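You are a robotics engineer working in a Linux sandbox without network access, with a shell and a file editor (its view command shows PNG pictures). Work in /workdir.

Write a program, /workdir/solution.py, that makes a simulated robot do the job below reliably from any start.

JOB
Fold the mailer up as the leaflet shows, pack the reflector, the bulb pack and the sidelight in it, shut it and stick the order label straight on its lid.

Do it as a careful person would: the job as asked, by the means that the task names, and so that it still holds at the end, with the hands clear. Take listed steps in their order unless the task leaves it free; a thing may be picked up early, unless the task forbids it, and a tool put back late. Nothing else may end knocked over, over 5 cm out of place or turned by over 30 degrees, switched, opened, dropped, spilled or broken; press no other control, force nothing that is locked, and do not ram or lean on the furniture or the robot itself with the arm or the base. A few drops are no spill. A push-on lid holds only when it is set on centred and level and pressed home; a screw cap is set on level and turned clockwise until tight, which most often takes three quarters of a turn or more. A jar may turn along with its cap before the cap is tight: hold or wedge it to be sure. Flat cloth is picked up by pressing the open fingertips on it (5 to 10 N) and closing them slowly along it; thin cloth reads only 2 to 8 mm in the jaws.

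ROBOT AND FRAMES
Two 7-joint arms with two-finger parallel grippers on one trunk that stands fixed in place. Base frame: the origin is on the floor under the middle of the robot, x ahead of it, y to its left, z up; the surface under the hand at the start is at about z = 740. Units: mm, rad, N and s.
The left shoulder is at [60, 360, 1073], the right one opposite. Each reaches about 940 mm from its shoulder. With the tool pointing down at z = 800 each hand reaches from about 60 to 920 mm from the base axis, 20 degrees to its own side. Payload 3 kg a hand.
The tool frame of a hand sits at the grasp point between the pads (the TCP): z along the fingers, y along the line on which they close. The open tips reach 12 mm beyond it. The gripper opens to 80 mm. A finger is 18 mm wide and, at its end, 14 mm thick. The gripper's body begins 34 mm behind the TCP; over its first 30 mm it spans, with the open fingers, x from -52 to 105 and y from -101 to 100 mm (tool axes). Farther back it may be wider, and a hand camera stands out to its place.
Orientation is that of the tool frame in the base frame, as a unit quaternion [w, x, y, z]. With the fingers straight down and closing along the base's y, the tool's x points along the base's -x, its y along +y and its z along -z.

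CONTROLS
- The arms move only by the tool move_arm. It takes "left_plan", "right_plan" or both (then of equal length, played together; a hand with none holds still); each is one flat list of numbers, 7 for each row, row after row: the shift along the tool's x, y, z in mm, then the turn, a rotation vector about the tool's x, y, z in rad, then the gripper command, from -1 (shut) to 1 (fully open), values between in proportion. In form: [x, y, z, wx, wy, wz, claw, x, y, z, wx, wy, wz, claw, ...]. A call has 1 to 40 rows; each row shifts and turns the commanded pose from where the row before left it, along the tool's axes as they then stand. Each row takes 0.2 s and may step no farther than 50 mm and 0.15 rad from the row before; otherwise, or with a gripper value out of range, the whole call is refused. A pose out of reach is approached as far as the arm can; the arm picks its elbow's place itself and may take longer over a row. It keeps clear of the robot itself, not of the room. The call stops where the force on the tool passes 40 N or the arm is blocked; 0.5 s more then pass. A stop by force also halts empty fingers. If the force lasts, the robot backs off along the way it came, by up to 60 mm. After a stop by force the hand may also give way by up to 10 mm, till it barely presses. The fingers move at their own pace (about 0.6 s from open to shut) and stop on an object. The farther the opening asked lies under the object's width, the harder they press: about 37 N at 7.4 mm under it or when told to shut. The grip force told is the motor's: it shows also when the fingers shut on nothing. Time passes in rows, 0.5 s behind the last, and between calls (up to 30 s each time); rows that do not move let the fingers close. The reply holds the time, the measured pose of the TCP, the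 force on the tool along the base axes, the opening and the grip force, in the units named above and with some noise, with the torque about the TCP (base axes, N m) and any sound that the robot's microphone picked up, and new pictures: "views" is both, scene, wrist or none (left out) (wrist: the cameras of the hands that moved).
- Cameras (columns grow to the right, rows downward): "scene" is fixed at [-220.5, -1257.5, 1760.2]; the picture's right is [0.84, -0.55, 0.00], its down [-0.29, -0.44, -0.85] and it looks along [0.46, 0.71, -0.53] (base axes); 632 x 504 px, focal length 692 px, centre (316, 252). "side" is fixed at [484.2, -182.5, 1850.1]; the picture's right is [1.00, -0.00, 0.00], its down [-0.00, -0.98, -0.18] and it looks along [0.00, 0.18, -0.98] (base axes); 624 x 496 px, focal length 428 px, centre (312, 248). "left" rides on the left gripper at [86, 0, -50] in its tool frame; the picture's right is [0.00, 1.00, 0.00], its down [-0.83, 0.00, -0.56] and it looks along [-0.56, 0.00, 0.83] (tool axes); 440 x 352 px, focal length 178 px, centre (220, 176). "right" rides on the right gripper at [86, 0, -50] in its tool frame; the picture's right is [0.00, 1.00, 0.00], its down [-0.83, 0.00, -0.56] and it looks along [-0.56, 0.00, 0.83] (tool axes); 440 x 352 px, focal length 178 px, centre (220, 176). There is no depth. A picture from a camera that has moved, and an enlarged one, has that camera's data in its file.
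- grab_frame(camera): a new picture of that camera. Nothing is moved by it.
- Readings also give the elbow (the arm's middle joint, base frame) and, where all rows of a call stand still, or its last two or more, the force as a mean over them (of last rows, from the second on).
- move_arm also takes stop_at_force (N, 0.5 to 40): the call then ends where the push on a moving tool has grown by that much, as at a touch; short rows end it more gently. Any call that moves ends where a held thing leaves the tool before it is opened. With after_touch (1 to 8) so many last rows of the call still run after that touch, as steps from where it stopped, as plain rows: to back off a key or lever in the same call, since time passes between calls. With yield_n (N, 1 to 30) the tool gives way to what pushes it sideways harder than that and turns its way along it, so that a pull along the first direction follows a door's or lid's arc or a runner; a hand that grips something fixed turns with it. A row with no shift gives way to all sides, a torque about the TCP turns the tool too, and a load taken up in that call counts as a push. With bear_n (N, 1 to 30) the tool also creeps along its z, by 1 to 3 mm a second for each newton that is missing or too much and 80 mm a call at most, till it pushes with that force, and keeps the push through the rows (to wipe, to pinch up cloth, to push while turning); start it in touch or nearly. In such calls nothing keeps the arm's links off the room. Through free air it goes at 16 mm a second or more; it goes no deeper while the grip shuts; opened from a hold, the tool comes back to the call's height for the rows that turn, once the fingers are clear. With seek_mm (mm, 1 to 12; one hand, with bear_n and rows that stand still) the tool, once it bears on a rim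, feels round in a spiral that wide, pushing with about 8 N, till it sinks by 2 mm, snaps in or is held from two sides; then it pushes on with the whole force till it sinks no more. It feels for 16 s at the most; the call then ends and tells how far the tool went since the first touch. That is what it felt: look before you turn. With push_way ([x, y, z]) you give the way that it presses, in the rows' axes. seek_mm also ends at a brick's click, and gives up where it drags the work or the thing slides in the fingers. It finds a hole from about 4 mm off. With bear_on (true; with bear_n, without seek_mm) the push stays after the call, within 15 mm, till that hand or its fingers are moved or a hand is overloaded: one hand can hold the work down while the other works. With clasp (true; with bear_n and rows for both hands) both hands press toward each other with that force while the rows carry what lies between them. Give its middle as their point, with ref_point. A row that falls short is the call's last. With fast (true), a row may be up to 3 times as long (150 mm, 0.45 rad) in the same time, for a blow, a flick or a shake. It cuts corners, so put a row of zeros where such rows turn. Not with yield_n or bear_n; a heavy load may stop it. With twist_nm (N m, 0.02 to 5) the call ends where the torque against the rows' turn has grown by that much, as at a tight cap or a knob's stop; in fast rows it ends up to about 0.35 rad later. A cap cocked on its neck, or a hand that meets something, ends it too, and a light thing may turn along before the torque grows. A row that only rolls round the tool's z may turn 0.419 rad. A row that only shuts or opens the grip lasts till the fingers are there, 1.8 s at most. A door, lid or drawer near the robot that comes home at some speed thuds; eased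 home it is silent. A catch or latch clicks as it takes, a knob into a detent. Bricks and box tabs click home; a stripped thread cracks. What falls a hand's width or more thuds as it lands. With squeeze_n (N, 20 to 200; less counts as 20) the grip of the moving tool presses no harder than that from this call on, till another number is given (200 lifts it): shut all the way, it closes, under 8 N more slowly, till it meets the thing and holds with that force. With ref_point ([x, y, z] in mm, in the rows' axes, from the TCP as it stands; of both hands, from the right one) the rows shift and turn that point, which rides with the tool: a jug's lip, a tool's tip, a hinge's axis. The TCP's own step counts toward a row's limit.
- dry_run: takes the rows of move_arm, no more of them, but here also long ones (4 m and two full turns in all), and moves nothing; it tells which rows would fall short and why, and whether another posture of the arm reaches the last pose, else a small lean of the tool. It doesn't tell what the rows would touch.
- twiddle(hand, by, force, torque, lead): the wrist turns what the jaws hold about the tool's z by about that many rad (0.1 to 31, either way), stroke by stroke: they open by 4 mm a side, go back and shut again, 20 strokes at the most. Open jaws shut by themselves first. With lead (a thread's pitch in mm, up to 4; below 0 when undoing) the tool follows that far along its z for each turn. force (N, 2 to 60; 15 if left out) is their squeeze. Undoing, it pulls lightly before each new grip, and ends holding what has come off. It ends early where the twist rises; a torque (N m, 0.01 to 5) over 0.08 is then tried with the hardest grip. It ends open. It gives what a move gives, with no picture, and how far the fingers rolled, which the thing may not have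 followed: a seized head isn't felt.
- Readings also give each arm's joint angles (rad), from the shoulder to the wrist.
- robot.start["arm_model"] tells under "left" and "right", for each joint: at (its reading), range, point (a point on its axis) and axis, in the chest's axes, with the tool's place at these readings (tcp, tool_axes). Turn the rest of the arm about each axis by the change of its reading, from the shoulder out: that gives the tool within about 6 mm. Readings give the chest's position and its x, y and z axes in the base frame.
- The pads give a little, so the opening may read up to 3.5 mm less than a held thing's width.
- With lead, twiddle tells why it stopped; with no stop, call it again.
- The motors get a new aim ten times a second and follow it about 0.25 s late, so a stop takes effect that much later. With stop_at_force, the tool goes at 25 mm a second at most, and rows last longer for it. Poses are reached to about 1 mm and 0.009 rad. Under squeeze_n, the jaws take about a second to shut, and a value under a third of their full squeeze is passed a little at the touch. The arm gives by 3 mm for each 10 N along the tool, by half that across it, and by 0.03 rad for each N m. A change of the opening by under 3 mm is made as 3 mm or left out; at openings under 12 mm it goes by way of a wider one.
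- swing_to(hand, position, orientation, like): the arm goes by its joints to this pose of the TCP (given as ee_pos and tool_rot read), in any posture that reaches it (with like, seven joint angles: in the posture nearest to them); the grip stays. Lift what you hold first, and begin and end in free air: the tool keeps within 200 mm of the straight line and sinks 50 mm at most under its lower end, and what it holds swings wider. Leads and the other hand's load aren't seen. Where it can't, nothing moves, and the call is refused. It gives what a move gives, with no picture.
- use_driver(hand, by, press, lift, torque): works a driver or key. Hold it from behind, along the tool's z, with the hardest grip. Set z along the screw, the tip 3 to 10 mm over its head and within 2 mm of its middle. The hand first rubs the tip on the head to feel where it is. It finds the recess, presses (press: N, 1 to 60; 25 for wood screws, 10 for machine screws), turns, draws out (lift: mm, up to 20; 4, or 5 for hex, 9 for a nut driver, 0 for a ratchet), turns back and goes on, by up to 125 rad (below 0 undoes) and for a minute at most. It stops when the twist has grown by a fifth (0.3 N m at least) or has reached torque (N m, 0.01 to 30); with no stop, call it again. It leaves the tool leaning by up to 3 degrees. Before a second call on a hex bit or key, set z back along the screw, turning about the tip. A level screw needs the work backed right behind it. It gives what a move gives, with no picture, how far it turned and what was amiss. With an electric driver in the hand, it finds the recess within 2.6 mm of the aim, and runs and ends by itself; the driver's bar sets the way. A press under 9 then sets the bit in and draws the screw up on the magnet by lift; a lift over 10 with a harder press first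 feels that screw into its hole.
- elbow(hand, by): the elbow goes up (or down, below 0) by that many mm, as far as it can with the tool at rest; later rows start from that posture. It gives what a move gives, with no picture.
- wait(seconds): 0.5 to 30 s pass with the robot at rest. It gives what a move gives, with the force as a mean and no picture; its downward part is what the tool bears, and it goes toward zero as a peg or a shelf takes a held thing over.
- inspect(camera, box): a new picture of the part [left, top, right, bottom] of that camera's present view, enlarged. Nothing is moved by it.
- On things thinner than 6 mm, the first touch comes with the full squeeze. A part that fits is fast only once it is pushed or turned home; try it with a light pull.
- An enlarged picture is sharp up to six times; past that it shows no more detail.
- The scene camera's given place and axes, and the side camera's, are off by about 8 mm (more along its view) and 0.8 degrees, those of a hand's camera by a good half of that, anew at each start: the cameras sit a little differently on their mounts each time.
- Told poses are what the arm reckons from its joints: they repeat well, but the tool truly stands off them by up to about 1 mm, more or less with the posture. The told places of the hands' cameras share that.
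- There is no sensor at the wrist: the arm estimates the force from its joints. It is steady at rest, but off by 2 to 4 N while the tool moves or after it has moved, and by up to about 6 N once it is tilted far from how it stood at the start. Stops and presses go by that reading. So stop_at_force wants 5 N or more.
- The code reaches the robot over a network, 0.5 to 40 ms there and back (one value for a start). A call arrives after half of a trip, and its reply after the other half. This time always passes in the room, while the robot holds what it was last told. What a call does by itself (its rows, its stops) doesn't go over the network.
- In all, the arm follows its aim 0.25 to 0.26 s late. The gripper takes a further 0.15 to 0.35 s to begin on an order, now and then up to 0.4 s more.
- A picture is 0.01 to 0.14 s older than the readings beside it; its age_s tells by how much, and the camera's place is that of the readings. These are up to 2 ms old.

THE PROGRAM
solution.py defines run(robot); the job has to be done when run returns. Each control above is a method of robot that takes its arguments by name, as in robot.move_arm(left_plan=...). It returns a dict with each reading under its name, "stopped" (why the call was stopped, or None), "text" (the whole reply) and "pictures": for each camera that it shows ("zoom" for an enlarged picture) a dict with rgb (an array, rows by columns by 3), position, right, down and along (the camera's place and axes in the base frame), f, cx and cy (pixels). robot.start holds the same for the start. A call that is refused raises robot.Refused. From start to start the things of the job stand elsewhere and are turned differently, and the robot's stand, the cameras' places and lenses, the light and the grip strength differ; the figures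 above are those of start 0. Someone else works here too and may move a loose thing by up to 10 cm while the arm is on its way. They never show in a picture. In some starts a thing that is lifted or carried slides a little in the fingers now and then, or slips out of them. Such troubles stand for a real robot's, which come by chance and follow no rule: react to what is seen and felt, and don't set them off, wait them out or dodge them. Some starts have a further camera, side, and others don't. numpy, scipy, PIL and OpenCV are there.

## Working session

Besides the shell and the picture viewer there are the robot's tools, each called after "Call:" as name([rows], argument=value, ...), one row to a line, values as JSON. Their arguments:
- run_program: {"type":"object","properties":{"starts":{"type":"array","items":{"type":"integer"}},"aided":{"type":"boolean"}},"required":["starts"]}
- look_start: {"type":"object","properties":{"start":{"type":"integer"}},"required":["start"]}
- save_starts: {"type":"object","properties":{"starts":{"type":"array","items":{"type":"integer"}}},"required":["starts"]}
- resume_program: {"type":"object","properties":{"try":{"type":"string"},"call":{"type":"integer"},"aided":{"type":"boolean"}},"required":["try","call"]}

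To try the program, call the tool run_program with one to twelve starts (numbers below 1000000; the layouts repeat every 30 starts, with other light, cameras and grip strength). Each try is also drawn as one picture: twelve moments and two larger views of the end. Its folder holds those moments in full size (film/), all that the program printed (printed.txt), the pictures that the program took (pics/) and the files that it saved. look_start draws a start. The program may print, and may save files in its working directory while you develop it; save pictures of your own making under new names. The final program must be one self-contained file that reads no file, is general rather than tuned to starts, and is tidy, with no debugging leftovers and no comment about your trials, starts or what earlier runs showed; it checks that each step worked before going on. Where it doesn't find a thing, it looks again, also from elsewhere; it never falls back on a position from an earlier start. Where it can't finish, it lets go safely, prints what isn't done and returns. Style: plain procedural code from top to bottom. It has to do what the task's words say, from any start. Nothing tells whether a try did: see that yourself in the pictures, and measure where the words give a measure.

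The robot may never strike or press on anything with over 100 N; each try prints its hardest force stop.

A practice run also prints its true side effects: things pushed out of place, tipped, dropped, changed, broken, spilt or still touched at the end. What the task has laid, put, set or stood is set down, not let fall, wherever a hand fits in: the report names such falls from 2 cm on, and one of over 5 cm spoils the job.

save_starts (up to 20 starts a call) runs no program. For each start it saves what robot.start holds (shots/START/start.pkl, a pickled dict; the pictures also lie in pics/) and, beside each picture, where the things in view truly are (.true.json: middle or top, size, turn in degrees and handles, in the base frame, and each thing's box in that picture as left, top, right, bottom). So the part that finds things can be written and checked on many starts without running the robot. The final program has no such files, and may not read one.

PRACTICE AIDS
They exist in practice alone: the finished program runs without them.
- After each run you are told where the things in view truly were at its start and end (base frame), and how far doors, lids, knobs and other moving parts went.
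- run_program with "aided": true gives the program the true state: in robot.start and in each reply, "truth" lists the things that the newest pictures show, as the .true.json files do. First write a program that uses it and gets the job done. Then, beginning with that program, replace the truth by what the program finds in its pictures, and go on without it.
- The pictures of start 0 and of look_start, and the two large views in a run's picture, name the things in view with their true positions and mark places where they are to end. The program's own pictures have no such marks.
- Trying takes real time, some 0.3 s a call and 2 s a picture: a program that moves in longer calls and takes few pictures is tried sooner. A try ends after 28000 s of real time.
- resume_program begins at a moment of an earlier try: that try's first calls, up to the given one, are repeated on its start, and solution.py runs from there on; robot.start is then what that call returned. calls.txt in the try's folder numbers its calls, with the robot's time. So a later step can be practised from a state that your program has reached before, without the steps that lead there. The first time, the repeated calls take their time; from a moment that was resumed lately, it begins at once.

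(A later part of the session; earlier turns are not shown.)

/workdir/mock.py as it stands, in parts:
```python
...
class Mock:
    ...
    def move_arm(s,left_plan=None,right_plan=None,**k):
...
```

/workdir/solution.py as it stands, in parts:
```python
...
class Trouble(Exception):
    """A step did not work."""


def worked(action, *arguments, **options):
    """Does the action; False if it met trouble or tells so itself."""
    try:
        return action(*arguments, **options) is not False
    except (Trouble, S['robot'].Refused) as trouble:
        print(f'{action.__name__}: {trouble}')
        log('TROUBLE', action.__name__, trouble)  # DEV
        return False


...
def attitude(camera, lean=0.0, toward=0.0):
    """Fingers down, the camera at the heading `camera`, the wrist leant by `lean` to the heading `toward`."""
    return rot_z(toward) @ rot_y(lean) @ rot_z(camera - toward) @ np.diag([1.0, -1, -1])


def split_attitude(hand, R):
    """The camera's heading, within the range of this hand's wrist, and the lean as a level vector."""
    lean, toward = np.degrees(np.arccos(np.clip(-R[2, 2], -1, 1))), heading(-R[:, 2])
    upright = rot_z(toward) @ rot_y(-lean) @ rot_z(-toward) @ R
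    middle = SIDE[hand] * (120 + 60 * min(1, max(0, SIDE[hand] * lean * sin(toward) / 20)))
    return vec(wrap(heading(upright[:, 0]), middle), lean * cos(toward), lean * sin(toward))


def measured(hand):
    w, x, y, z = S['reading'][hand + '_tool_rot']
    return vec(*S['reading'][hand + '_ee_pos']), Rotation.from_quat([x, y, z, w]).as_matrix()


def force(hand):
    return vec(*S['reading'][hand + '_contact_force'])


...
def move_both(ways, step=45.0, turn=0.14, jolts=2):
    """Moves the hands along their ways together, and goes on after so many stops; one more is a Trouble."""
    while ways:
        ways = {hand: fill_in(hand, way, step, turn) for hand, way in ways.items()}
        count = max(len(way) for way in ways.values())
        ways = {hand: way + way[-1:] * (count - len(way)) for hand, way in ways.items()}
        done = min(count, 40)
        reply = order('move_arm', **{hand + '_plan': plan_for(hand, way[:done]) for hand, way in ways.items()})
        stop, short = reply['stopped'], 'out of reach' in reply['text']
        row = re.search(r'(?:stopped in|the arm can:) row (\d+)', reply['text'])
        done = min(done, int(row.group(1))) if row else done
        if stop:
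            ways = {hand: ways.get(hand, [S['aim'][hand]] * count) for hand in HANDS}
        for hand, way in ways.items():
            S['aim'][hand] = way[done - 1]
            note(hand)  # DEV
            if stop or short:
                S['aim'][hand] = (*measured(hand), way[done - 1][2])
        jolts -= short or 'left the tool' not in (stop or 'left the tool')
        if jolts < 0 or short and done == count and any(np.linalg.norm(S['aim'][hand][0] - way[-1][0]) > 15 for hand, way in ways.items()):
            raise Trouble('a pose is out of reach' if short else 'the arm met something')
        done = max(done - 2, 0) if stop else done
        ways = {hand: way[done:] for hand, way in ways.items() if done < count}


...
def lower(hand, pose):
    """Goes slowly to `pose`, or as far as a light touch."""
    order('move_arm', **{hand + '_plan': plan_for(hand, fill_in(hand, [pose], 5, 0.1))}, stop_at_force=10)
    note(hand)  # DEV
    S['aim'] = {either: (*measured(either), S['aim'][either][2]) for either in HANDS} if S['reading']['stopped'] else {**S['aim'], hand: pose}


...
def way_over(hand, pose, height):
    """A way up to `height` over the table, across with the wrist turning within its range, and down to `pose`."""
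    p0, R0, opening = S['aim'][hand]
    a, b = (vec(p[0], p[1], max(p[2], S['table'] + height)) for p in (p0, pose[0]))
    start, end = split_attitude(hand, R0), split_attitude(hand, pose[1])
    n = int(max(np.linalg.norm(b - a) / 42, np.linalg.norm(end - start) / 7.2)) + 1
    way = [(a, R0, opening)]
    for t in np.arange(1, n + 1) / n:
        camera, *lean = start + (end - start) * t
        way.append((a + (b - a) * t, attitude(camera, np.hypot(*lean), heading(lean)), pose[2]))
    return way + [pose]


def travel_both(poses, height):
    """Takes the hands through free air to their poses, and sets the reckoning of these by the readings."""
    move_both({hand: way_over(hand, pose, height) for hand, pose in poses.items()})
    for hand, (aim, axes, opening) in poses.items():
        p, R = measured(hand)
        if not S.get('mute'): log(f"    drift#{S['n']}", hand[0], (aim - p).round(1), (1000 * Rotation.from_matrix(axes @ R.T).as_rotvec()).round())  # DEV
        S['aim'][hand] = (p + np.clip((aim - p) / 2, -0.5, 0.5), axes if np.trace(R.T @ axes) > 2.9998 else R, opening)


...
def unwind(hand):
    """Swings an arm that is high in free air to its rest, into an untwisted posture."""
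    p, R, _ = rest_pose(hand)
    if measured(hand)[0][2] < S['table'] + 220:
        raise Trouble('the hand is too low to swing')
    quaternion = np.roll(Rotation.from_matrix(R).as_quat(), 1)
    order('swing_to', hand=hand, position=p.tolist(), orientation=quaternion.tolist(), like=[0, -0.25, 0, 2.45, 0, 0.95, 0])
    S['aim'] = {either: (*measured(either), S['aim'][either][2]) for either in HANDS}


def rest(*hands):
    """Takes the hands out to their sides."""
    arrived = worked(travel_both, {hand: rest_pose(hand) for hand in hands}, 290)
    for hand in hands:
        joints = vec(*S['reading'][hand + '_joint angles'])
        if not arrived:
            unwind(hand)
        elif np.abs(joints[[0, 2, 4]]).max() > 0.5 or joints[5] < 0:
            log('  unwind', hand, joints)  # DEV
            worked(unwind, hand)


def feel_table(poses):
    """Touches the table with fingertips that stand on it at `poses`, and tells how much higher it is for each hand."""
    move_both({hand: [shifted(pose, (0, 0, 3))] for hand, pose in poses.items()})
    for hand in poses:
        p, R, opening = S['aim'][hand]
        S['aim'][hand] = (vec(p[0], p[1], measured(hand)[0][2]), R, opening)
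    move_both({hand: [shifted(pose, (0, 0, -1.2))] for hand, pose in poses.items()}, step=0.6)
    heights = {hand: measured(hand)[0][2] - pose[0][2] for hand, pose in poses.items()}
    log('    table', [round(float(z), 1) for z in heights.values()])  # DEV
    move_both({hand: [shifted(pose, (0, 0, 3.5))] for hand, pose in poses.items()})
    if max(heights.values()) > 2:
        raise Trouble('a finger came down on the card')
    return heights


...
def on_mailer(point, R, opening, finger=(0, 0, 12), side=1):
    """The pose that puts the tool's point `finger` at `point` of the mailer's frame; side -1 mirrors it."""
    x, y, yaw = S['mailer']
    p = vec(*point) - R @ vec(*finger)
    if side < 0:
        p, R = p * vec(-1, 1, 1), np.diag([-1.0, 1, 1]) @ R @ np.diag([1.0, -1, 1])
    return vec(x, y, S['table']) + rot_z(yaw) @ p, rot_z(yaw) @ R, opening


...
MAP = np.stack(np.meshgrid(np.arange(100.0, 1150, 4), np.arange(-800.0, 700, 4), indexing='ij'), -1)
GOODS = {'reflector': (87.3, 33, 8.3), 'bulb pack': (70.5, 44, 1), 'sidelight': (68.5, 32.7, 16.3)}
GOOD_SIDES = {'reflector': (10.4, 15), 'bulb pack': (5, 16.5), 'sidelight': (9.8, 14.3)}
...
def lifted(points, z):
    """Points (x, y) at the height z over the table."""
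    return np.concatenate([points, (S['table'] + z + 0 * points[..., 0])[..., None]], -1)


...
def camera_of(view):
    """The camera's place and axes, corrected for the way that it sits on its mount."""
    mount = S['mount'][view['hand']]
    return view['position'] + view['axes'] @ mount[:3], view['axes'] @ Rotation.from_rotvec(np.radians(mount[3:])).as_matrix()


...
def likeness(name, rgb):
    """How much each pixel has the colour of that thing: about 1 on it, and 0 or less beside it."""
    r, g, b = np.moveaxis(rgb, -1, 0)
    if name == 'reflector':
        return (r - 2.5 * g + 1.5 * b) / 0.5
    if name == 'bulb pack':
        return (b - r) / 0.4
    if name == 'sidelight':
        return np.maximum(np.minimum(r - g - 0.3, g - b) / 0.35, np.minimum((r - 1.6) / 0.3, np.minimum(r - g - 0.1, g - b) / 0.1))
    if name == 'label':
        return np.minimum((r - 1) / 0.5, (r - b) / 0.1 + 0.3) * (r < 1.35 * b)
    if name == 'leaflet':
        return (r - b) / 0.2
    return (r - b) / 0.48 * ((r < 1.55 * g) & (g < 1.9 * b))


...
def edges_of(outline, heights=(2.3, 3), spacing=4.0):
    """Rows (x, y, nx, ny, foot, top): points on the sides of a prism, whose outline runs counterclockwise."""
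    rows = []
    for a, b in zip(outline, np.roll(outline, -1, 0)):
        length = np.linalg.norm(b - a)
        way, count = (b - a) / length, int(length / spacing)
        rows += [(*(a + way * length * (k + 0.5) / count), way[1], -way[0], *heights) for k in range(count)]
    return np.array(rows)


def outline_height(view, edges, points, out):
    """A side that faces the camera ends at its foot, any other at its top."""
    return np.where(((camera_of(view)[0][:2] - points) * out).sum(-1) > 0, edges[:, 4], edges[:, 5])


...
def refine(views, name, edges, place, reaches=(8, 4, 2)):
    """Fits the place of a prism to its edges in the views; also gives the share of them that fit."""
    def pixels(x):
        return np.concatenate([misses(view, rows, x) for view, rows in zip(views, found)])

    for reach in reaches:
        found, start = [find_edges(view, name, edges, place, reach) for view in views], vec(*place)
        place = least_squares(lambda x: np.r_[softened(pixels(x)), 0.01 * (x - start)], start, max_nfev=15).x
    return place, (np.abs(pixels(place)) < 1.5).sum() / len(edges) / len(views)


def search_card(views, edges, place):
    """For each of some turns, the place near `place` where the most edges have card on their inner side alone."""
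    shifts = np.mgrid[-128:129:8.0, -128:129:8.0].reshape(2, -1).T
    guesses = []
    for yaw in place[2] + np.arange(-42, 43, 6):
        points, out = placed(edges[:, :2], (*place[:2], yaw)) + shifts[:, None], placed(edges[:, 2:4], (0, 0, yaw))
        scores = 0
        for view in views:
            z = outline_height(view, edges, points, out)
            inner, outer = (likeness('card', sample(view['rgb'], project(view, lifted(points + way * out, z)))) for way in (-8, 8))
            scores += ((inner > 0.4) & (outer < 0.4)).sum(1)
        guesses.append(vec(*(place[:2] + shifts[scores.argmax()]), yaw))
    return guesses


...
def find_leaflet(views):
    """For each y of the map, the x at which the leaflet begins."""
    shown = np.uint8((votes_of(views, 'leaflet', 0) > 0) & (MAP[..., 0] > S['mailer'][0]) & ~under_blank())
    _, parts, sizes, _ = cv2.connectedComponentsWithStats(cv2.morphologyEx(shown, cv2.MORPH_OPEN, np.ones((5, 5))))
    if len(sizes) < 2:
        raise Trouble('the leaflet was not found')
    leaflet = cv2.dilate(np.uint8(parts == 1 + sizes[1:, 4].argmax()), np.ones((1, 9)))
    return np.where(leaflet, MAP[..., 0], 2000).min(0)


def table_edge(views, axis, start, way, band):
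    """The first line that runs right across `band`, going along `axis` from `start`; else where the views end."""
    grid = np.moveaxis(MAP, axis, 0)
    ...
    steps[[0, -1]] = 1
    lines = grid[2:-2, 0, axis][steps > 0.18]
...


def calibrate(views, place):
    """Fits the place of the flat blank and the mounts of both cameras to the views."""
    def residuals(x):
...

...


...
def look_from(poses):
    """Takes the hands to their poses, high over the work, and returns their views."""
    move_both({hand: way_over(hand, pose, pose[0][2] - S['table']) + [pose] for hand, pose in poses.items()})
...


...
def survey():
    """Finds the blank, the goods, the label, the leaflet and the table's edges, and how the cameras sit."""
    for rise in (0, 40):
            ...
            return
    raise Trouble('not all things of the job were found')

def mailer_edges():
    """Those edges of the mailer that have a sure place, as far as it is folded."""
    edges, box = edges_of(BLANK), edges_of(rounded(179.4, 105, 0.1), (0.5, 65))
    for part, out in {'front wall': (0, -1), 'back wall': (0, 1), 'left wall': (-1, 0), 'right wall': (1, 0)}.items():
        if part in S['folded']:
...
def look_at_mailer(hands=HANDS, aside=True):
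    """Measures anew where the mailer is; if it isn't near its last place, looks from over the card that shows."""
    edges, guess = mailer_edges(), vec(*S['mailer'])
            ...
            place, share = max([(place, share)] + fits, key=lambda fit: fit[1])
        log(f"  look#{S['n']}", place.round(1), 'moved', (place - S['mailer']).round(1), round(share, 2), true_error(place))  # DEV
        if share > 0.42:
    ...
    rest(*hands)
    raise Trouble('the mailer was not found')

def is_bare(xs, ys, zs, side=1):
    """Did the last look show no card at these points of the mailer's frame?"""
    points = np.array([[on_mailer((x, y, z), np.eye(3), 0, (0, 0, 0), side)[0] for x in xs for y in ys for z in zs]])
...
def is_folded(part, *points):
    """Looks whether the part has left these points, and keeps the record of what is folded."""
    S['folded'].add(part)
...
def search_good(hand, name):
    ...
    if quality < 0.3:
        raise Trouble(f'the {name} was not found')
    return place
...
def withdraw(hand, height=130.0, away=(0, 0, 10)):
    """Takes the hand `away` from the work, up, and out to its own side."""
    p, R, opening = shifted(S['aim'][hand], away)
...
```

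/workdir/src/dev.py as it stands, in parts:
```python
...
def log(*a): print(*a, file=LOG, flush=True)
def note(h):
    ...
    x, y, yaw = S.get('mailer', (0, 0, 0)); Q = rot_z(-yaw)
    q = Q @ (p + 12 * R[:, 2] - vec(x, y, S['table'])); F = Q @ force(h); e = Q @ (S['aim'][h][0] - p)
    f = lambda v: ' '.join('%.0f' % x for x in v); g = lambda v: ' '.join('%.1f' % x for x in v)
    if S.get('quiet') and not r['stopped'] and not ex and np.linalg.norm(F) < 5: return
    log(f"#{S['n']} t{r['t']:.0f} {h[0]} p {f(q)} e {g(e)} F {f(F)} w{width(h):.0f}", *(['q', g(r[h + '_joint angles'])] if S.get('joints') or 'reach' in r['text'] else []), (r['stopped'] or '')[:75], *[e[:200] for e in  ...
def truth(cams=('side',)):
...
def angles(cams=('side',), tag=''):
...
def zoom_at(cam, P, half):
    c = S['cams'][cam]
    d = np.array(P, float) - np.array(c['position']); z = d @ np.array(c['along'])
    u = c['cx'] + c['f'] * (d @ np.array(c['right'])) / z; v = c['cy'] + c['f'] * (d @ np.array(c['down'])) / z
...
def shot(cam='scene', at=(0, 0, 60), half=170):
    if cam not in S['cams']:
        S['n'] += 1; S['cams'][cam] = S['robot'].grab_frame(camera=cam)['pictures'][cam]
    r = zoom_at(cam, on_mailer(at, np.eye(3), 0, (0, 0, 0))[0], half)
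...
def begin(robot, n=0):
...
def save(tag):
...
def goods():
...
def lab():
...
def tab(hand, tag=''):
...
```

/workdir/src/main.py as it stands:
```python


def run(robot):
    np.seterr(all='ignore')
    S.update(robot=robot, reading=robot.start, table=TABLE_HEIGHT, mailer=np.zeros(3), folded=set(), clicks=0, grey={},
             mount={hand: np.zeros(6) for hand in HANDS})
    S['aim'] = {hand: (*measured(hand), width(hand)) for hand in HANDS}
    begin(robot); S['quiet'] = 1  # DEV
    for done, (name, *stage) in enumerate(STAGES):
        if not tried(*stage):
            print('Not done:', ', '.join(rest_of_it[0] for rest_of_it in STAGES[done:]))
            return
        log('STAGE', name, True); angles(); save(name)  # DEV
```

```bash
cd /workdir; mkdir -p old; cp -r src old/src_086; cp solution.py old/solution_086.py
cat > src/a1.py <<'E'
"""Folds the mailer, packs the three goods, shuts it and sticks the order label on its lid.

Lengths are in mm and angles in degrees. A pose is (position, axes, opening) of a hand in the base frame, and a place
is (x, y, yaw) of a thing on the table. The mailer's frame has its origin under the middle of the box's floor, X toward
its right wall, Y toward its lid and Z up. Card springs back, so creases are bent well past square and held a while.
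"""
import heapq
import re

import cv2
import numpy as np
from scipy.optimize import least_squares
from scipy.spatial.transform import Rotation

HANDS = ('left', 'right')
SIDE = {'left': 1, 'right': -1}
SHOULDER = {'left': np.array([60.0, 360.0]), 'right': np.array([60.0, -360.0])}
TABLE = 740.0

# What is known so far: the last reading, the poses asked of the hands ('aim'), the places of the things, and so on.
S = {}


class Trouble(Exception):
    """A step did not work."""


def worked(action, *arguments, **options):
    """Does the action; False if it met trouble or tells so itself."""
    try:
        return action(*arguments, **options) is not False
    except (Trouble, S['robot'].Refused) as trouble:
        print(f'Trouble in {action.__name__}: {trouble}')
        log('TROUBLE', action.__name__, trouble)  # DEV
        return False


# ---------------------------------------------------------------------------------------------------------- geometry

def vec(*numbers):
    return np.array(numbers, float)


def sin(a):
    return np.sin(np.radians(a))


def cos(a):
    return np.cos(np.radians(a))


def wrap(a, middle=0.0, period=360.0):
    return (a - middle + period / 2) % period - period / 2 + middle


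def heading(v):
    return np.degrees(np.arctan2(v[1], v[0]))


def rot_x(a):
    return np.array([[1, 0, 0], [0, cos(a), -sin(a)], [0, sin(a), cos(a)]])


def rot_y(a):
    return np.array([[cos(a), 0, sin(a)], [0, 1, 0], [-sin(a), 0, cos(a)]])


def rot_z(a):
    return np.array([[cos(a), -sin(a), 0], [sin(a), cos(a), 0], [0, 0, 1]])


def other(hand):
    return HANDS[1 - HANDS.index(hand)]


def placed(points, place):
    """Points (x, y) of a thing's own frame in the base frame, with the thing at `place`."""
    return np.asarray(points, float) @ rot_z(place[2])[:2, :2].T + vec(*place[:2])


def lifted(points, z):
    """Points (x, y) at the height z over the table."""
    return np.concatenate([points, (TABLE + z + 0 * points[..., 0])[..., None]], -1)


def along(rows, step):
    """The rows, filled in so that their first column goes in steps of `step` at the most."""
    rows = np.array(rows, float)
    keys = np.linspace(rows[0, 0], rows[-1, 0], int(np.ceil((rows[-1, 0] - rows[0, 0]) / step)) + 1)
    return np.stack([np.interp(keys, rows[:, 0], column) for column in rows.T], 1)


def attitude(camera, lean=0.0, toward=0.0):
    """Fingers down, the camera at the heading `camera`, the wrist leant by `lean` to the heading `toward`."""
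    return rot_z(toward) @ rot_y(lean) @ rot_z(camera - toward) @ np.diag([1.0, -1, -1])


def leant(camera, x, y):
    """The attitude whose lean is given as a level vector."""
    return attitude(camera, np.hypot(x, y), heading((x, y)))


def split_attitude(hand, R):
    """The camera's heading, within the range of this hand's wrist, and the lean as a level vector."""
    lean, toward = np.degrees(np.arccos(np.clip(-R[2, 2], -1, 1))), heading(-R[:, 2])
    upright = rot_z(toward) @ rot_y(-lean) @ rot_z(-toward) @ R
    middle = SIDE[hand] * (120 + 60 * min(1, max(0, SIDE[hand] * lean * sin(toward) / 20)))
    return vec(wrap(heading(upright[:, 0]), middle), lean * cos(toward), lean * sin(toward))


def shifted(pose, by, opening=None):
    return pose[0] + vec(*by), pose[1], pose[2] if opening is None else opening


def backed(pose, distance):
    return shifted(pose, -distance * pose[1][:, 2])


def on_mailer(point, R, opening, finger=(0, 0, 12), side=1):
    """The pose that puts the tool's point `finger` at `point` of the mailer's frame; side -1 mirrors it."""
    x, y, yaw = S['mailer']
    p = vec(*point) - R @ vec(*finger)
    if side < 0:
        p, R = p * vec(-1, 1, 1), np.diag([-1.0, 1, 1]) @ R @ np.diag([1.0, -1, 1])
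    return vec(x, y, TABLE) + rot_z(yaw) @ p, rot_z(yaw) @ R, opening


# -------------------------------------------------------------------------------------------------- moving the hands

def measured(hand):
    w, x, y, z = S['reading'][hand + '_tool_rot']
    return vec(*S['reading'][hand + '_ee_pos']), Rotation.from_quat([x, y, z, w]).as_matrix()


def force(hand):
    return vec(*S['reading'][hand + '_contact_force'])


def width(hand):
    return S['reading'][hand + '_width']


def order(control, **arguments):
    """Calls one of the robot's controls, keeps its reading and counts the clicks that are heard."""
    S['reading'] = getattr(S['robot'], control)(**arguments)
    S['clicks'] += 'click' in S['reading']['text']
    S['n'] += 1  # DEV
    return S['reading']


def aim_where_they_are():
    S['aim'] = {hand: (*measured(hand), S['aim'][hand][2]) for hand in HANDS}


def fill_in(hand, way, step, turn):
    """The poses of `way`, with so many between them that each is one row."""
    p0, R0, _ = S['aim'][hand]
    poses = []
    for p1, R1, opening in way:
        spin = Rotation.from_matrix(R0.T @ R1).as_rotvec()
        n = int(max(1, np.ceil(np.linalg.norm(p1 - p0) / step - 1e-6), np.ceil(np.linalg.norm(spin) / turn)))
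        poses += [(p0 + (p1 - p0) * t, R0 @ Rotation.from_rotvec(spin * t).as_matrix(), opening)
                  for t in np.arange(1, n + 1) / n]
        p0, R0 = p1, R1
    return poses


def plan_for(hand, poses):
    """The poses as the argument of move_arm."""
    plan = []
    for (p0, R0, _), (p1, R1, opening) in zip([S['aim'][hand]] + poses, poses):
        plan += [*(R0.T @ (p1 - p0)), *Rotation.from_matrix(R0.T @ R1).as_rotvec(), np.clip(opening / 40 - 1, -1, 1)]
    return [float(x) for x in plan]


def move_both(ways, step=45.0, turn=0.14, jolts=2):
    """Moves the hands along their ways together, and goes on after so many stops; one more is a Trouble."""
    while ways:
        ways = {hand: fill_in(hand, way, step, turn) for hand, way in ways.items()}
        count = max(len(way) for way in ways.values())
        ways = {hand: way + way[-1:] * (count - len(way)) for hand, way in ways.items()}
        done = min(count, 40)
        reply = order('move_arm', **{hand + '_plan': plan_for(hand, way[:done]) for hand, way in ways.items()})
        stop, short = reply['stopped'], 'out of reach' in reply['text']
        row = re.search(r'(?:stopped in|the arm can:) row (\d+)', reply['text'])
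        done = min(done, int(row.group(1))) if row else done
        if stop:
            ways = {hand: ways.get(hand, [S['aim'][hand]] * count) for hand in HANDS}
        for hand, way in ways.items():
            S['aim'][hand] = way[done - 1]
            note(hand)  # DEV
            if stop or short:
                S['aim'][hand] = (*measured(hand), way[done - 1][2])
        if short or stop and 'left the tool' not in stop:
            jolts -= 1
        missing = max(np.linalg.norm(S['aim'][hand][0] - way[-1][0]) for hand, way in ways.items())
        if jolts < 0 or short and done == count and missing > 15:
            raise Trouble('a pose is out of reach' if short else 'the arm met something')
        done = max(done - 2, 0) if stop else done
        ways = {hand: way[done:] for hand, way in ways.items() if done < count}


def move(hand, way, **options):
    move_both({hand: way}, **options)


def grip(hand, opening):
    move(hand, [(*S['aim'][hand][:2], opening)])


def lower(hand, pose):
    """Goes slowly to `pose`, or as far as a light touch."""
    order('move_arm', **{hand + '_plan': plan_for(hand, fill_in(hand, [pose], 5, 0.1))}, stop_at_force=10)
    note(hand)  # DEV
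    if S['reading']['stopped']:
        aim_where_they_are()
    else:
        S['aim'][hand] = pose


def way_over(hand, pose, height):
    """A way up to `height` over the table, across with the wrist turning within its range, and down to `pose`."""
    p0, R0, opening = S['aim'][hand]
    a, b = (vec(p[0], p[1], max(p[2], TABLE + height)) for p in (p0, pose[0]))
    start, end = split_attitude(hand, R0), split_attitude(hand, pose[1])
    n = int(max(np.linalg.norm(b - a) / 42, np.linalg.norm(end - start) / 7.2)) + 1
    across = [(a + (b - a) * t, leant(*(start + (end - start) * t)), pose[2]) for t in np.arange(1, n + 1) / n]
    return [(a, R0, opening)] + across + [pose]


def travel_both(poses, height):
    """Takes the hands through free air to their poses, and sets the reckoning of these by the readings."""
    move_both({hand: way_over(hand, pose, height) for hand, pose in poses.items()})
    for hand, (aim, axes, opening) in poses.items():
        p, R = measured(hand)
        S['aim'][hand] = (p + np.clip((aim - p) / 2, -0.5, 0.5), axes if np.trace(R.T @ axes) > 2.9998 else R, opening)


def travel(hand, pose, height=120.0):
    travel_both({hand: pose}, height)


def withdraw(hand, height=130.0, away=(0, 0, 10)):
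    """Takes the hand `away` from the work, up, and out to its own side."""
    p, R, opening = shifted(S['aim'][hand], away)
    z = max(p[2], TABLE + height)
    aside = vec(np.clip(p[0], 480, 650), S['mailer'][1] + 310 * SIDE[hand], z)
    move(hand, [(p, R, opening), (vec(p[0], p[1], z), R, opening), (aside, R, opening)])


def rest_pose(hand):
    return vec(490, S['mailer'][1] + 340 * SIDE[hand], TABLE + 290), attitude(180), 80


def unwind(hand):
    """Swings an arm that is high in free air to its rest, into an untwisted posture."""
    if measured(hand)[0][2] < TABLE + 220:
        raise Trouble('the hand is too low to swing')
    p, R, _ = rest_pose(hand)
    order('swing_to', hand=hand, position=p.tolist(), like=[0, -0.25, 0, 2.45, 0, 0.95, 0],
          orientation=np.roll(Rotation.from_matrix(R).as_quat(), 1).tolist())
    aim_where_they_are()


def rest(*hands):
    """Takes the hands out to their sides."""
    arrived = worked(travel_both, {hand: rest_pose(hand) for hand in hands}, 290)
    for hand in hands:
        joints = vec(*S['reading'][hand + '_joint angles'])
        if not arrived:
            unwind(hand)
        elif np.abs(joints[[0, 2, 4]]).max() > 0.5 or joints[5] < 0:
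            worked(unwind, hand)


def feel_table(poses):
    """Touches the table with fingertips that stand on it at `poses`, and tells how much higher it is for each hand."""
    move_both({hand: [shifted(pose, (0, 0, 3))] for hand, pose in poses.items()})
    for hand in poses:
        p, R, opening = S['aim'][hand]
        S['aim'][hand] = (vec(p[0], p[1], measured(hand)[0][2]), R, opening)
    move_both({hand: [shifted(pose, (0, 0, -1.2))] for hand, pose in poses.items()}, step=0.6)
    heights = {hand: measured(hand)[0][2] - pose[0][2] for hand, pose in poses.items()}
    log('    table', [round(float(z), 1) for z in heights.values()])  # DEV
    move_both({hand: [shifted(pose, (0, 0, 3.5))] for hand, pose in poses.items()})
    if max(heights.values()) > 2:
        raise Trouble('a finger came down on the card')
    return heights


def press(hand, newtons, free):
    """Goes on down till the hand presses with that force; `free` is what it read in free air."""
    for _ in range(4):
        missing = newtons - (force(hand) - free)[2]
        if missing < 2:
            break
        move(hand, [shifted(S['aim'][hand], (0, 0, -min(missing / 3, 2.5)))])


# ------------------------------------------------------------------------------------------ the shapes of the things

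def mirrored(half):
    return np.array(half + [(-x, y) for x, y in half[::-1]], float)


def rounded(length, breadth, radius):
    """The outline of a rectangle with round corners."""
    corners = vec(length / 2 - radius, breadth / 2 - radius) * [(1, -1), (1, 1), (-1, 1), (-1, -1)]
    return np.array([(x + radius * cos(90 * k + a), y + radius * sin(90 * k + a))
                     for k, (x, y) in enumerate(corners) for a in (-90, -60, -30, 0)])


def edges_of(outline, heights=(2.3, 3), spacing=4.0):
    """Rows (x, y, nx, ny, foot, top): points on the sides of a prism, whose outline runs counterclockwise."""
    rows = []
    for a, b in zip(outline, np.roll(outline, -1, 0)):
        length = np.linalg.norm(b - a)
        way, count = (b - a) / length, int(length / spacing)
        rows += [(*(a + way * length * (k + 0.5) / count), way[1], -way[0], *heights) for k in range(count)]
    return np.array(rows)


# The flat blank, its middle, and how far its creases lie from the middle of the floor.
BLANK = mirrored([(12, -114.7), (80, -114.7), (109, -110.6), (132.6, -96.5), (132, -52.6), (149.5, -53.3), (155, -49),
                  (219.7, -45.9), (219.7, 45.9), (155, 49), (149.5, 53.3), (132, 52.6), (132.6, 96.5), (108, 111),
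                  (87, 111.5), (77, 117.2), (97.6, 123.5), (113, 135.7), (131.1, 158.8), (131.1, 188.8), (80, 207.2),
                  (72.6, 218), (72.5, 253.3), (66.3, 265.3), (54.2, 271.4)])
MIDDLE = vec(0, 41.5)
SIDE_CREASE, LONG_CREASE, FLAP_CREASE = 88.2, 51.5, 214.2
BOX_HEIGHT = 66.0
CREASING_TIME = 8

# Length, breadth and corner radius of the goods, and the heights between which their sides show.
GOODS = {'reflector': (87.3, 33, 8.3), 'bulb pack': (70.5, 44, 1), 'sidelight': (68.5, 32.7, 16.3)}
GOOD_SIDES = {'reflector': (10.4, 15), 'bulb pack': (5, 16.5), 'sidelight': (9.8, 14.3)}

# The label, how high the feeder offers it, and the feeder in the label's frame.
LABEL = rounded(76, 58, 1)
LABEL_HEIGHT = 75.5
LABEL_EDGES = edges_of(LABEL, (LABEL_HEIGHT, LABEL_HEIGHT))
FEEDER_MIDDLE, FEEDER_SIZE = vec(0, 42), vec(124, 142)


def good_edges(name):
    return edges_of(rounded(*GOODS[name]), GOOD_SIDES[name], 2.5)


def mailer_edges():
    """Those edges of the mailer that have a sure place, as far as it is folded."""
    edges, box = edges_of(BLANK), edges_of(rounded(179.4, 105, 0.1), (0.5, 65))
    for part, out in {'front wall': (0, -1), 'back wall': (0, 1), 'left wall': (-1, 0), 'right wall': (1, 0)}.items():
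        if part in S['folded']:
            edges = edges[edges[:, :2] @ out < (SIDE_CREASE + 2 if out[0] else LONG_CREASE + 2.3)]
            if part != 'back wall' or 'lid' in S['folded']:
                edges = np.r_[edges, box[box[:, 2:4] @ out > 0.9]]
    return edges


# ---------------------------------------------------------------------------------------------- reading the pictures

# The table as a map of 4 mm cells, each with its (x, y).
MAP = np.stack(np.meshgrid(np.arange(100.0, 1150, 4), np.arange(-800.0, 700, 4), indexing='ij'), -1)


def snapshot(hand):
    """A view of the hand's camera, in units of the table's grey and with NaN where the hand itself shows."""
    picture = S['robot'].grab_frame(camera=hand)['pictures'][hand]
    S['n'] += 1  # DEV
    rgb = picture['rgb'].astype(np.float32) + 1
    rgb[226:, :158] = rgb[226:, 276:] = rgb[300:] = np.nan
    if hand not in S['grey']:
        S['grey'][hand] = np.median(rgb[(np.abs(np.log(rgb[..., 0] / rgb[..., 2])) < 0.27) & (rgb[..., 1] > 60)], 0)
    axes = np.array([picture['right'], picture['down'], picture['along']]).T
    return dict(picture, hand=hand, rgb=rgb / S['grey'][hand], axes=axes, position=vec(*picture['position']))


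def camera_of(view):
    """The camera's place and axes, corrected for the way that it sits on its mount."""
    shift, turn = np.split(S['mount'][view['hand']], 2)
    return view['position'] + view['axes'] @ shift, view['axes'] @ Rotation.from_rotvec(np.radians(turn)).as_matrix()


def project(view, points):
    position, axes = camera_of(view)
    q = (points - position) @ axes
    return vec(view['cx'], view['cy']) + view['f'] * q[..., :2] / np.maximum(q[..., 2:], 1)


def sample(image, uv):
    uv = (np.clip(uv, -9, 9999) - 0.5).astype(np.float32)
    return cv2.remap(image, uv[..., 0], uv[..., 1], cv2.INTER_LINEAR, borderValue=[np.nan] * 3)


def colours_at(view, points):
    return sample(view['rgb'], project(view, points))


def likeness(name, rgb):
    """How much each pixel has the colour of that thing: about 1 on it, and 0 or less beside it."""
    r, g, b = np.moveaxis(rgb, -1, 0)
    if name == 'reflector':
        return (r - 2.5 * g + 1.5 * b) / 0.5
    if name == 'bulb pack':
        return (b - r) / 0.4
    if name == 'sidelight':
        lit = np.minimum((r - 1.6) / 0.3, np.minimum(r - g - 0.1, g - b) / 0.1)
        return np.maximum(np.minimum(r - g - 0.3, g - b) / 0.35, lit)
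    if name == 'label':
        return np.minimum((r - 1) / 0.5, (r - b) / 0.1 + 0.3) * (r < 1.35 * b)
    if name == 'leaflet':
        return (r - b) / 0.2
    return (r - b) / 0.48 * ((r < 1.55 * g) & (g < 1.9 * b))


def votes_of(views, name, z, print_cells=1):
    """For each cell of the map, from -1 to 1: do the views show the thing there, at height z? Print is closed over."""
    maps = [colours_at(view, lifted(MAP, z)) for view in views]
    seen = sum(np.isfinite(rgb[..., 0]) for rgb in maps)
    votes = (2.0 * sum(likeness(name, rgb) > 0.5 for rgb in maps) - seen) / np.maximum(seen, 1)
    return cv2.morphologyEx(votes, cv2.MORPH_CLOSE, np.ones((print_cells, print_cells)))


def match(votes, outline, yaws, rim=3):
    """The place where `outline` best covers the map's votes, and how well."""
    half = int(np.linalg.norm(outline, axis=1).max() / 4) + rim + 1
    padded = cv2.copyMakeBorder(votes.astype(np.float32), *[half] * 4, cv2.BORDER_CONSTANT, value=0)
    disc = cv2.getStructuringElement(cv2.MORPH_ELLIPSE, (2 * rim + 1, 2 * rim + 1))
    fits = []
    for yaw in yaws:
        inside = np.zeros((2 * half + 1, 2 * half + 1), np.float32)
        cv2.fillPoly(inside, [np.int32(16 * (placed(outline, (0, 0, yaw))[:, ::-1] / 4 + half))], 1, shift=4)
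        pattern = 2 * inside - cv2.dilate(inside, disc)
        scores = cv2.matchTemplate(padded, pattern, cv2.TM_CCORR) / np.abs(pattern).sum()
        fits.append((vec(*MAP[np.unravel_index(scores.argmax(), scores.shape)], yaw), scores.max()))
    return max(fits, key=lambda fit: fit[1])


def outline_height(view, edges, points, out):
    """A side that faces the camera ends at its foot, any other at its top."""
    return np.where(((camera_of(view)[0][:2] - points) * out).sum(-1) > 0, edges[:, 4], edges[:, 5])


def find_edges(view, name, edges, place, reach):
    """Where the thing ends in the picture, within `reach` pixels of these edges: rows (x, y, z, u, v, nu, nv)."""
    points, out = placed(edges[:, :2], place), placed(edges[:, 2:4], (0, 0, place[2]))
    z = outline_height(view, edges, points, out)
    uv = project(view, lifted(points, z))
    tangent = project(view, lifted(points + out[:, ::-1] * (-1, 1), z)) - uv
    normal = tangent[:, ::-1] * (-1, 1) / (np.linalg.norm(tangent, axis=1, keepdims=True) + 1e-9)
    steps = np.arange(-reach - 4, reach + 4.1, 0.5)
    profiles = sample(likeness(name, view['rgb']), uv[:, None] + steps[:, None] * normal[:, None])
    windows = np.lib.stride_tricks.sliding_window_view(profiles, 17, 1)
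    bare_beyond = windows[..., 13:].mean(2) < 0.4
    falls = np.nan_to_num((windows[..., 4:8].mean(2) - windows[..., 9:13].mean(2)) * bare_beyond)
    best = falls.argmax(1)
    window = windows[np.arange(len(best)), best]
    inner, outer = window[:, 1:4].mean(1), window[:, 13:16].mean(1)
    good = (inner - outer > 0.35) & (falls.max(1) > 0.2) & np.isfinite(window).all(1)
    shift = steps[best + 4] - 0.25 + 0.5 * (window[:, 4:13] - outer[:, None]).sum(1) / np.maximum(inner - outer, 0.1)
    return np.c_[edges[:, :2], z, uv + shift[:, None] * normal, normal][good]


def misses(views, found, place):
    """How far, in pixels, the edges of a thing at `place` lie from those that were found in the views."""
    pixels = []
    for view, rows in zip(views, found):
        expected = project(view, lifted(placed(rows[:, :2], place), rows[:, 2]))
        pixels.append(((expected - rows[:, 3:5]) * rows[:, 5:]).sum(1))
    return np.concatenate(pixels)


def softened(pixels):
    """Gives stray edges little weight in a fit."""
    return pixels / np.sqrt(1 + np.abs(pixels) / 0.3)


def refine(views, name, edges, place, reaches=(8, 4, 2)):
    """Fits the place of a prism to its edges in the views; also gives the share of them that fit."""
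    def residuals(x):
        return np.r_[softened(misses(views, found, x)), 0.01 * (x - start)]

    for reach in reaches:
        found, start = [find_edges(view, name, edges, place, reach) for view in views], vec(*place)
        place = least_squares(residuals, start, max_nfev=15).x
    return place, (np.abs(misses(views, found, place)) < 1.5).sum() / len(edges) / len(views)


def calibrate(views, place):
    """Fits the place of the flat blank and the mounts of both cameras to the views."""
    def residuals(x):
        S['mount'] = {'left': x[3:9], 'right': x[9:]}
        return np.r_[softened(misses(views, found, x[:3])), 0.3 * x[3:] / np.tile([4, 4, 7, 0.5, 0.5, 0.5], 2)]

    x = np.r_[place, S['mount']['left'], S['mount']['right']]
    for reach in (10, 4, 2):
        found = [find_edges(view, 'card', edges_of(BLANK), x[:3], reach) for view in views]
        x = least_squares(residuals, x, x_scale='jac', max_nfev=12).x
        residuals(x)
    return x[:3]


def search_card(views, edges, place):
    """For each of some turns, the place near `place` where the most edges have card on their inner side alone."""
    shifts = np.mgrid[-128:129:8.0, -128:129:8.0].reshape(2, -1).T
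    guesses = []
    for yaw in place[2] + np.arange(-42, 43, 6):
        points, out = placed(edges[:, :2], (*place[:2], yaw)) + shifts[:, None], placed(edges[:, 2:4], (0, 0, yaw))
        scores = 0
        for view in views:
            z = outline_height(view, edges, points, out)
            inner, outer = (likeness('card', colours_at(view, lifted(points + way * out, z))) for way in (-8, 8))
            scores += ((inner > 0.4) & (outer < 0.4)).sum(1)
        guesses.append(vec(*(place[:2] + shifts[scores.argmax()]), yaw))
    return guesses


def find_good(views, name):
    on_table = MAP[..., 1] < S['left edge']
    return match(votes_of(views, name, 14, 3) * on_table, rounded(*GOODS[name]), range(-90, 90, 10))


def find_label(views):
    before_leaflet = MAP[..., 0] < S['leaflet'].min() + 60
    return match(votes_of(views, 'label', LABEL_HEIGHT, 4) * before_leaflet, LABEL, range(-170, -10, 5))


def find_leaflet(views):
    """For each y of the map, the x at which the leaflet begins."""
    corners = np.int32((placed(BLANK, S['mailer']) - MAP[0, 0])[:, ::-1] / 4 + 0.5)
    blank = cv2.dilate(cv2.fillPoly(np.zeros(MAP.shape[:2], np.uint8), [corners], 1), np.ones((5, 5)))
    shown = np.uint8((votes_of(views, 'leaflet', 0) > 0) & (MAP[..., 0] > S['mailer'][0]) & (blank == 0))
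    _, parts, sizes, _ = cv2.connectedComponentsWithStats(cv2.morphologyEx(shown, cv2.MORPH_OPEN, np.ones((5, 5))))
    if len(sizes) < 2:
        raise Trouble('the leaflet was not found')
    leaflet = cv2.dilate(np.uint8(parts == 1 + sizes[1:, 4].argmax()), np.ones((1, 9)))
    return np.where(leaflet, MAP[..., 0], 2000).min(0)


def table_edge(views, axis, start, way, band):
    """The first line that runs right across `band`, going along `axis` from `start`; else where the views end."""
    grid = np.moveaxis(MAP, axis, 0)
    grid = np.ascontiguousarray(grid[:, (grid[0, :, 1 - axis] > band[0]) & (grid[0, :, 1 - axis] < band[1])])
    rgb = np.concatenate([colours_at(view, lifted(grid, 0)) for view in views], 1)
    steps = np.ma.median(np.ma.masked_invalid(np.abs(rgb[4:] - rgb[:-4]).sum(2)), axis=1).filled(1)
    steps[[0, -1]] = 1
    lines = grid[2:-2, 0, axis][steps > 0.18]
    return lines[way * (lines - start) > 0][::way][0] + 4 * way


# ------------------------------------------------------------------------------------------------ looking for things

def look_from(poses):
    """Takes the hands to their poses, high over the work, and returns their views."""
    move_both({hand: way_over(hand, pose, pose[0][2] - TABLE) + [pose] for hand, pose in poses.items()})
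    S['views'] = [snapshot(hand) for hand in poses]
    return S['views']


def look_around(hands=HANDS, rise=0.0):
    """Views of the whole table."""
    views = []
    for x, y, z, camera, lean in ((560, 440, 350, 90, 12), (560, 180, 320, 90, 0), (690, 190, 320, 20, 0),
                                  (580, 170, 320, 180, 0), (400, 170, 320, 180, 0)):
        views += look_from({hand: (vec(x - rise, SIDE[hand] * y - 40, TABLE + z + rise),
                                   attitude(SIDE[hand] * camera, lean, -90 * SIDE[hand]), 80) for hand in hands})
    return views


def survey():
    """Finds the blank, the goods, the label, the leaflet and the table's edges, and how the cameras sit."""
    for rise in (0, 40):
        views = look_around(rise=rise)
        blank, quality = match(votes_of(views, 'card', 3), BLANK, range(-180, 180, 4), 8)
        log('blank', blank, quality)  # DEV
        if quality < 0.6:
            continue
        S['mailer'] = calibrate(views, blank)
        S['leaflet'] = find_leaflet(views)
        found = {name: find_good(views, name) for name in GOODS}
        found['label'] = find_label(views[1:4:2])
        log(S['mailer'], S['mount'], found)  # DEV
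        if min(quality for _, quality in found.values()) < 0.3:
            continue
        S['goods'] = {name: found[name][0] for name in GOODS}
        S['label'] = refine(views[1:2], 'label', LABEL_EDGES, found['label'][0])[0]
        places = np.array([place for place, _ in found.values()])
        near = max(table_edge(views, 0, places[:, 0].min() - 30, -1, (-700, 450)), S['leaflet'].min() - 560)
        S['near edge'] = near
        S['left edge'] = table_edge(views, 1, max(places[:, 1].max() + 30, 380), 1, (near + 20, near + 450))
        log('near', near, 'end', S['left edge'], 'far', S['leaflet'].min())  # DEV
        return
    raise Trouble('not all things of the job were found')


def look_at_mailer(hands=HANDS, aside=True):
    """Measures anew where the mailer is; if it isn't near its last place, looks from over the card that shows."""
    edges, guess = mailer_edges(), vec(*S['mailer'])
    for height in (280, 310, 340):
        x, y = placed(MIDDLE * ('back wall' not in S['folded']), guess)
        views = look_from({hand: (vec(max(x - 100, 380), y + 150 * SIDE[hand], TABLE + height), attitude(180), 80)
                           for hand in hands})
        place, share = refine(views, 'card', edges, guess)
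        if share < 0.6:
            fits = [refine(views, 'card', edges, start) for start in search_card(views, edges[::2], guess)]
            place, share = max([(place, share)] + fits, key=lambda fit: fit[1])
        log(f"  look#{S['n']}", place.round(1), 'moved', (place - S['mailer']).round(1), round(share, 2))  # DEV
        if share > 0.42:
            S['mailer'] = place
            if aside:
                rest(*hands)
            return
        card = MAP[(votes_of(views, 'card', 20) > 0) & (MAP[..., 0] < S['leaflet'])]
        if len(card) > 300:
            guess[:2] = np.median(card, 0) - (45, 0)
    rest(*hands)
    raise Trouble('the mailer was not found')


def is_bare(xs, ys, zs, side=1):
    """Did the last look show no card at these points of the mailer's frame?"""
    points = np.array([[on_mailer((x, y, z), np.eye(3), 0, (0, 0, 0), side)[0] for x in xs for y in ys for z in zs]])
    bare = np.any([likeness('card', colours_at(view, points)) < 0.4 for view in S['views']], 0)
    log('  bare', xs, ys, zs, side, bare.mean().round(2))  # DEV
    return bool(bare.mean() > 0.6)


def is_folded(part, *points):
    """Looks whether the part has left these points, and keeps the record of what is folded."""
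    S['folded'].add(part)
    look_at_mailer()
    if not is_bare(*points):
        S['folded'].discard(part)
    return part in S['folded']


def search_good(hand, name):
    """Looks for the thing from over its last place, then from another side, and then all over the table."""
    x, y, _ = S['goods'][name]
    for camera, height in ((180, 250), (100, 300)):
        position = vec(np.clip(x + 50, 420, 720), min(y, 380), TABLE + height)
        views = look_from({hand: (position, attitude(camera * SIDE[hand]), 80)})
        place, quality = find_good(views, name)
        log('  search', name, place, quality)  # DEV
        if quality > 0.4:
            return refine(views, name, good_edges(name), place)[0]
    place, quality = find_good(look_around([hand]), name)
    if quality < 0.3:
        raise Trouble(f'the {name} was not found')
    return place
E
cat > src/a2.py <<'E'


# ------------------------------------------------------------------------------------------------ planning the table

# A clasp is a pair of opposite ends of the blank, and for each hand how it is turned and leant at its end.
ENDS = (((26, 269.2), (26, -113.3)), ((131.5, 78), (-131.5, 78)), ((131.5, -76), (-131.5, -76)))
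BROAD, NARROW, LEANING = (90, 0), (0, 5), (0, 22)
CLASPS = [(ends[::way], styles) for styles in ((BROAD, BROAD), (BROAD, LEANING), (NARROW, NARROW), (NARROW, LEANING))
          for ends in ENDS for way in (1, -1)] + [(ENDS[0][::way], (LEANING, LEANING)) for way in (1, -1)]

# Points on the gripper's body, fingers and camera, in tool axes.
HAND_SHAPE = np.array(
    [(x, y, z) for x, z in ((-20, -34), (20, -34), (-26, -70), (26, -70)) for y in range(-100, 101, 25)] +
    [(x, y, z) for x, z in ((-9, 12), (9, 12), (-52, -45), (77, -50), (105, -55)) for y in (-15, 15)])


def off_feeder(points):
    """How far the nearest of the points (x, y) stands from the feeder."""
    beyond = np.abs((points - S['label'][:2]) @ rot_z(S['label'][2])[:2, :2] - FEEDER_MIDDLE) - FEEDER_SIZE / 2
    return (np.linalg.norm(np.maximum(beyond, 0), axis=1) + np.minimum(beyond.max(1), 0)).min()


def off_leaflet(points):
    """How far the nearest of the points (x, y) stands before the leaflet."""
    return (np.interp(points[:, 1], MAP[0, :, 1], S['leaflet']) - points[:, 0]).min()


def off_line(point, a, b):
    t = np.clip((point - a) @ (b - a) / ((b - a) @ (b - a) + 1e-9), 0, 1)
    return np.linalg.norm(point - a - t * (b - a))


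def choose_places():
    """Where the mailer lies crosswise while its long walls are raised, and where it then stands facing the robot."""
    feeder = placed(rounded(*FEEDER_SIZE, 1) + FEEDER_MIDDLE, S['label'])[:, 1].max()
    near, leaflet = S['near edge'], S['leaflet'].min()
    for x in max(near + 210, min(500, leaflet - 242)) - np.arange(0, 150, 3):
        S['crosswise'] = vec(x, max(feeder + 290, -80, 300 - 0.8 * x), 0)
        if off_leaflet(placed(BLANK, S['crosswise'])) > 18:
            break
    S['facing'] = vec(min(max(near + 110, 490), leaflet - 195), max(feeder + 380, 0), -90)


def in_the_way(point, margin=45.0):
    """Would a thing at `point` be touched by the mailer or by the fingers that fold it?"""
    crosswise, facing = S['crosswise'], S['facing']
    lanes = [(placed(MIDDLE, S['mailer']), placed(MIDDLE, crosswise), 265),
             (crosswise[:2], facing[:2], 235),
             (*placed([(5, 270), (5, 370)], crosswise), 55),
             (*placed([(-200, -8), (-320, -8)], facing), 35),
             (*placed([(0, 0), (0, 150)], facing), 215)]
    return any(off_line(point, a, b) < half + margin for a, b, half in lanes)


def parking_place(point, others, hands):
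    """The free spot nearest to `point` that these hands reach."""
    spots = [vec(x, y) for x in S['near edge'] + np.arange(70, 600, 15) for y in np.arange(150, S['left edge'] - 45, 15)]
    for spot in sorted(spots, key=lambda spot: np.linalg.norm(spot - point)):
        if (off_leaflet(spot + [(75, -105), (75, 0), (75, 105)]) > 0
                and all(335 < np.linalg.norm(spot - SHOULDER[hand]) < 765 for hand in hands)
                and all(np.linalg.norm(spot - taken) > 108 for taken in others)
                and (len(hands) > 1 or not in_the_way(spot, 52))):
            return spot
    raise Trouble('there is no free spot to put the goods aside')


def clasp_poses(place, clasp, gap, z):
    """The shut fingers of each hand at their end of the blank, `gap` away from it."""
    ends, poses = placed(clasp[0], place), {}
    for hand, end, far_end, (turn, lean) in zip(HANDS, ends, ends[::-1], clasp[1]):
        out = (end - far_end) / np.linalg.norm(end - far_end)
        R = attitude(heading(out) + turn * SIDE[hand], lean, heading(-out))
        face = vec(-9 * cos(turn), -13.5 * sin(turn) * SIDE[hand], 12)
        poses[hand] = (lifted(end + (gap + 2.5 * sin(lean)) * out, z) - R @ face, R, 0)
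    return poses


def slant(place, clasp):
    """How far the line between the hands is turned from that between the shoulders."""
    return abs(wrap(heading(np.subtract(*placed(clasp[0], place))) - 90))


def clasp_is_clear(place, clasp):
    """Are both hands over the table, within reach, and clear of the feeder and of the sloping leaflet?"""
    if slant(place, clasp) > 54 or placed(clasp[0], place)[:, 0].min() < S['near edge'] + 20:
        return False
    for hand, (p, R, _) in clasp_poses(place, clasp, 4, 0).items():
        wrist = np.linalg.norm((p - 250 * R[:, 2])[:2] - SHOULDER[hand])
        shape = HAND_SHAPE @ R.T + p - vec(0, 0, TABLE)
        if (not 318 < wrist < 780 or off_feeder(shape[shape[:, 2] < LABEL_HEIGHT + 9, :2]) < 10
                or off_leaflet(shape[:, :2] - 0.5 * shape[:, 2:] * (1, 0)) < 10):
            return False
    return True


def next_stroke(yaw):
    """The first of the fewest strokes that turn the blank back by `yaw` and lay it crosswise: (clasp, places)."""
    start, target = placed(MIDDLE, S['mailer']), placed(MIDDLE, S['crosswise'])
    shifts, turns = int(np.linalg.norm(target - start) / 15) + 1, int(abs(yaw) / 4.5) + 1
    outline = edges_of(BLANK, spacing=12)[:, :2]
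    card = placed(outline, S['mailer'])
    room = min(14, off_feeder(card) - 2), min(8, off_leaflet(card) - 2)

    def place(i, j):
        angle = yaw * (1 - j / turns)
        return vec(*(start + (target - start) * i / shifts - placed(MIDDLE, (0, 0, angle))), angle)

    queue, done = [(0.0, ((0, 0, k),)) for k in range(len(CLASPS))], set()
    while queue:
        cost, path = heapq.heappop(queue)
        i, j, k = path[-1]
        if path[-1] in done or not (0 <= i <= shifts + 3 and -5 <= j <= turns):
            continue
        done.add(path[-1])
        card = placed(outline, place(i, j))
        if not clasp_is_clear(place(i, j), CLASPS[k]) or off_feeder(card) < room[0] or off_leaflet(card) < room[1]:
            continue
        if (i, j) == (shifts, turns):
            count = [node[2] == path[0][2] for node in path + ((0, 0, None),)].index(False)
            return CLASPS[path[0][2]], [place(*node[:2]) for node in path[:count]]
        awkward = 1 + (slant(place(i, j), CLASPS[k]) / 45) ** 4 + k / 20
        for di, dj in ((1, 1), (1, 0), (0, 1), (1, -1), (-1, 1), (-1, 0), (0, -1)):
            heapq.heappush(queue, (cost + awkward * np.hypot(di, dj), path + ((i + di, j + dj, k),)))
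        for other_clasp in range(len(CLASPS)):
            heapq.heappush(queue, (cost + 60, path + ((i, j, other_clasp),)))
    return None


# ------------------------------------------------------------------------------------------------ handling the goods

def over_good(hand, place, z, opening):
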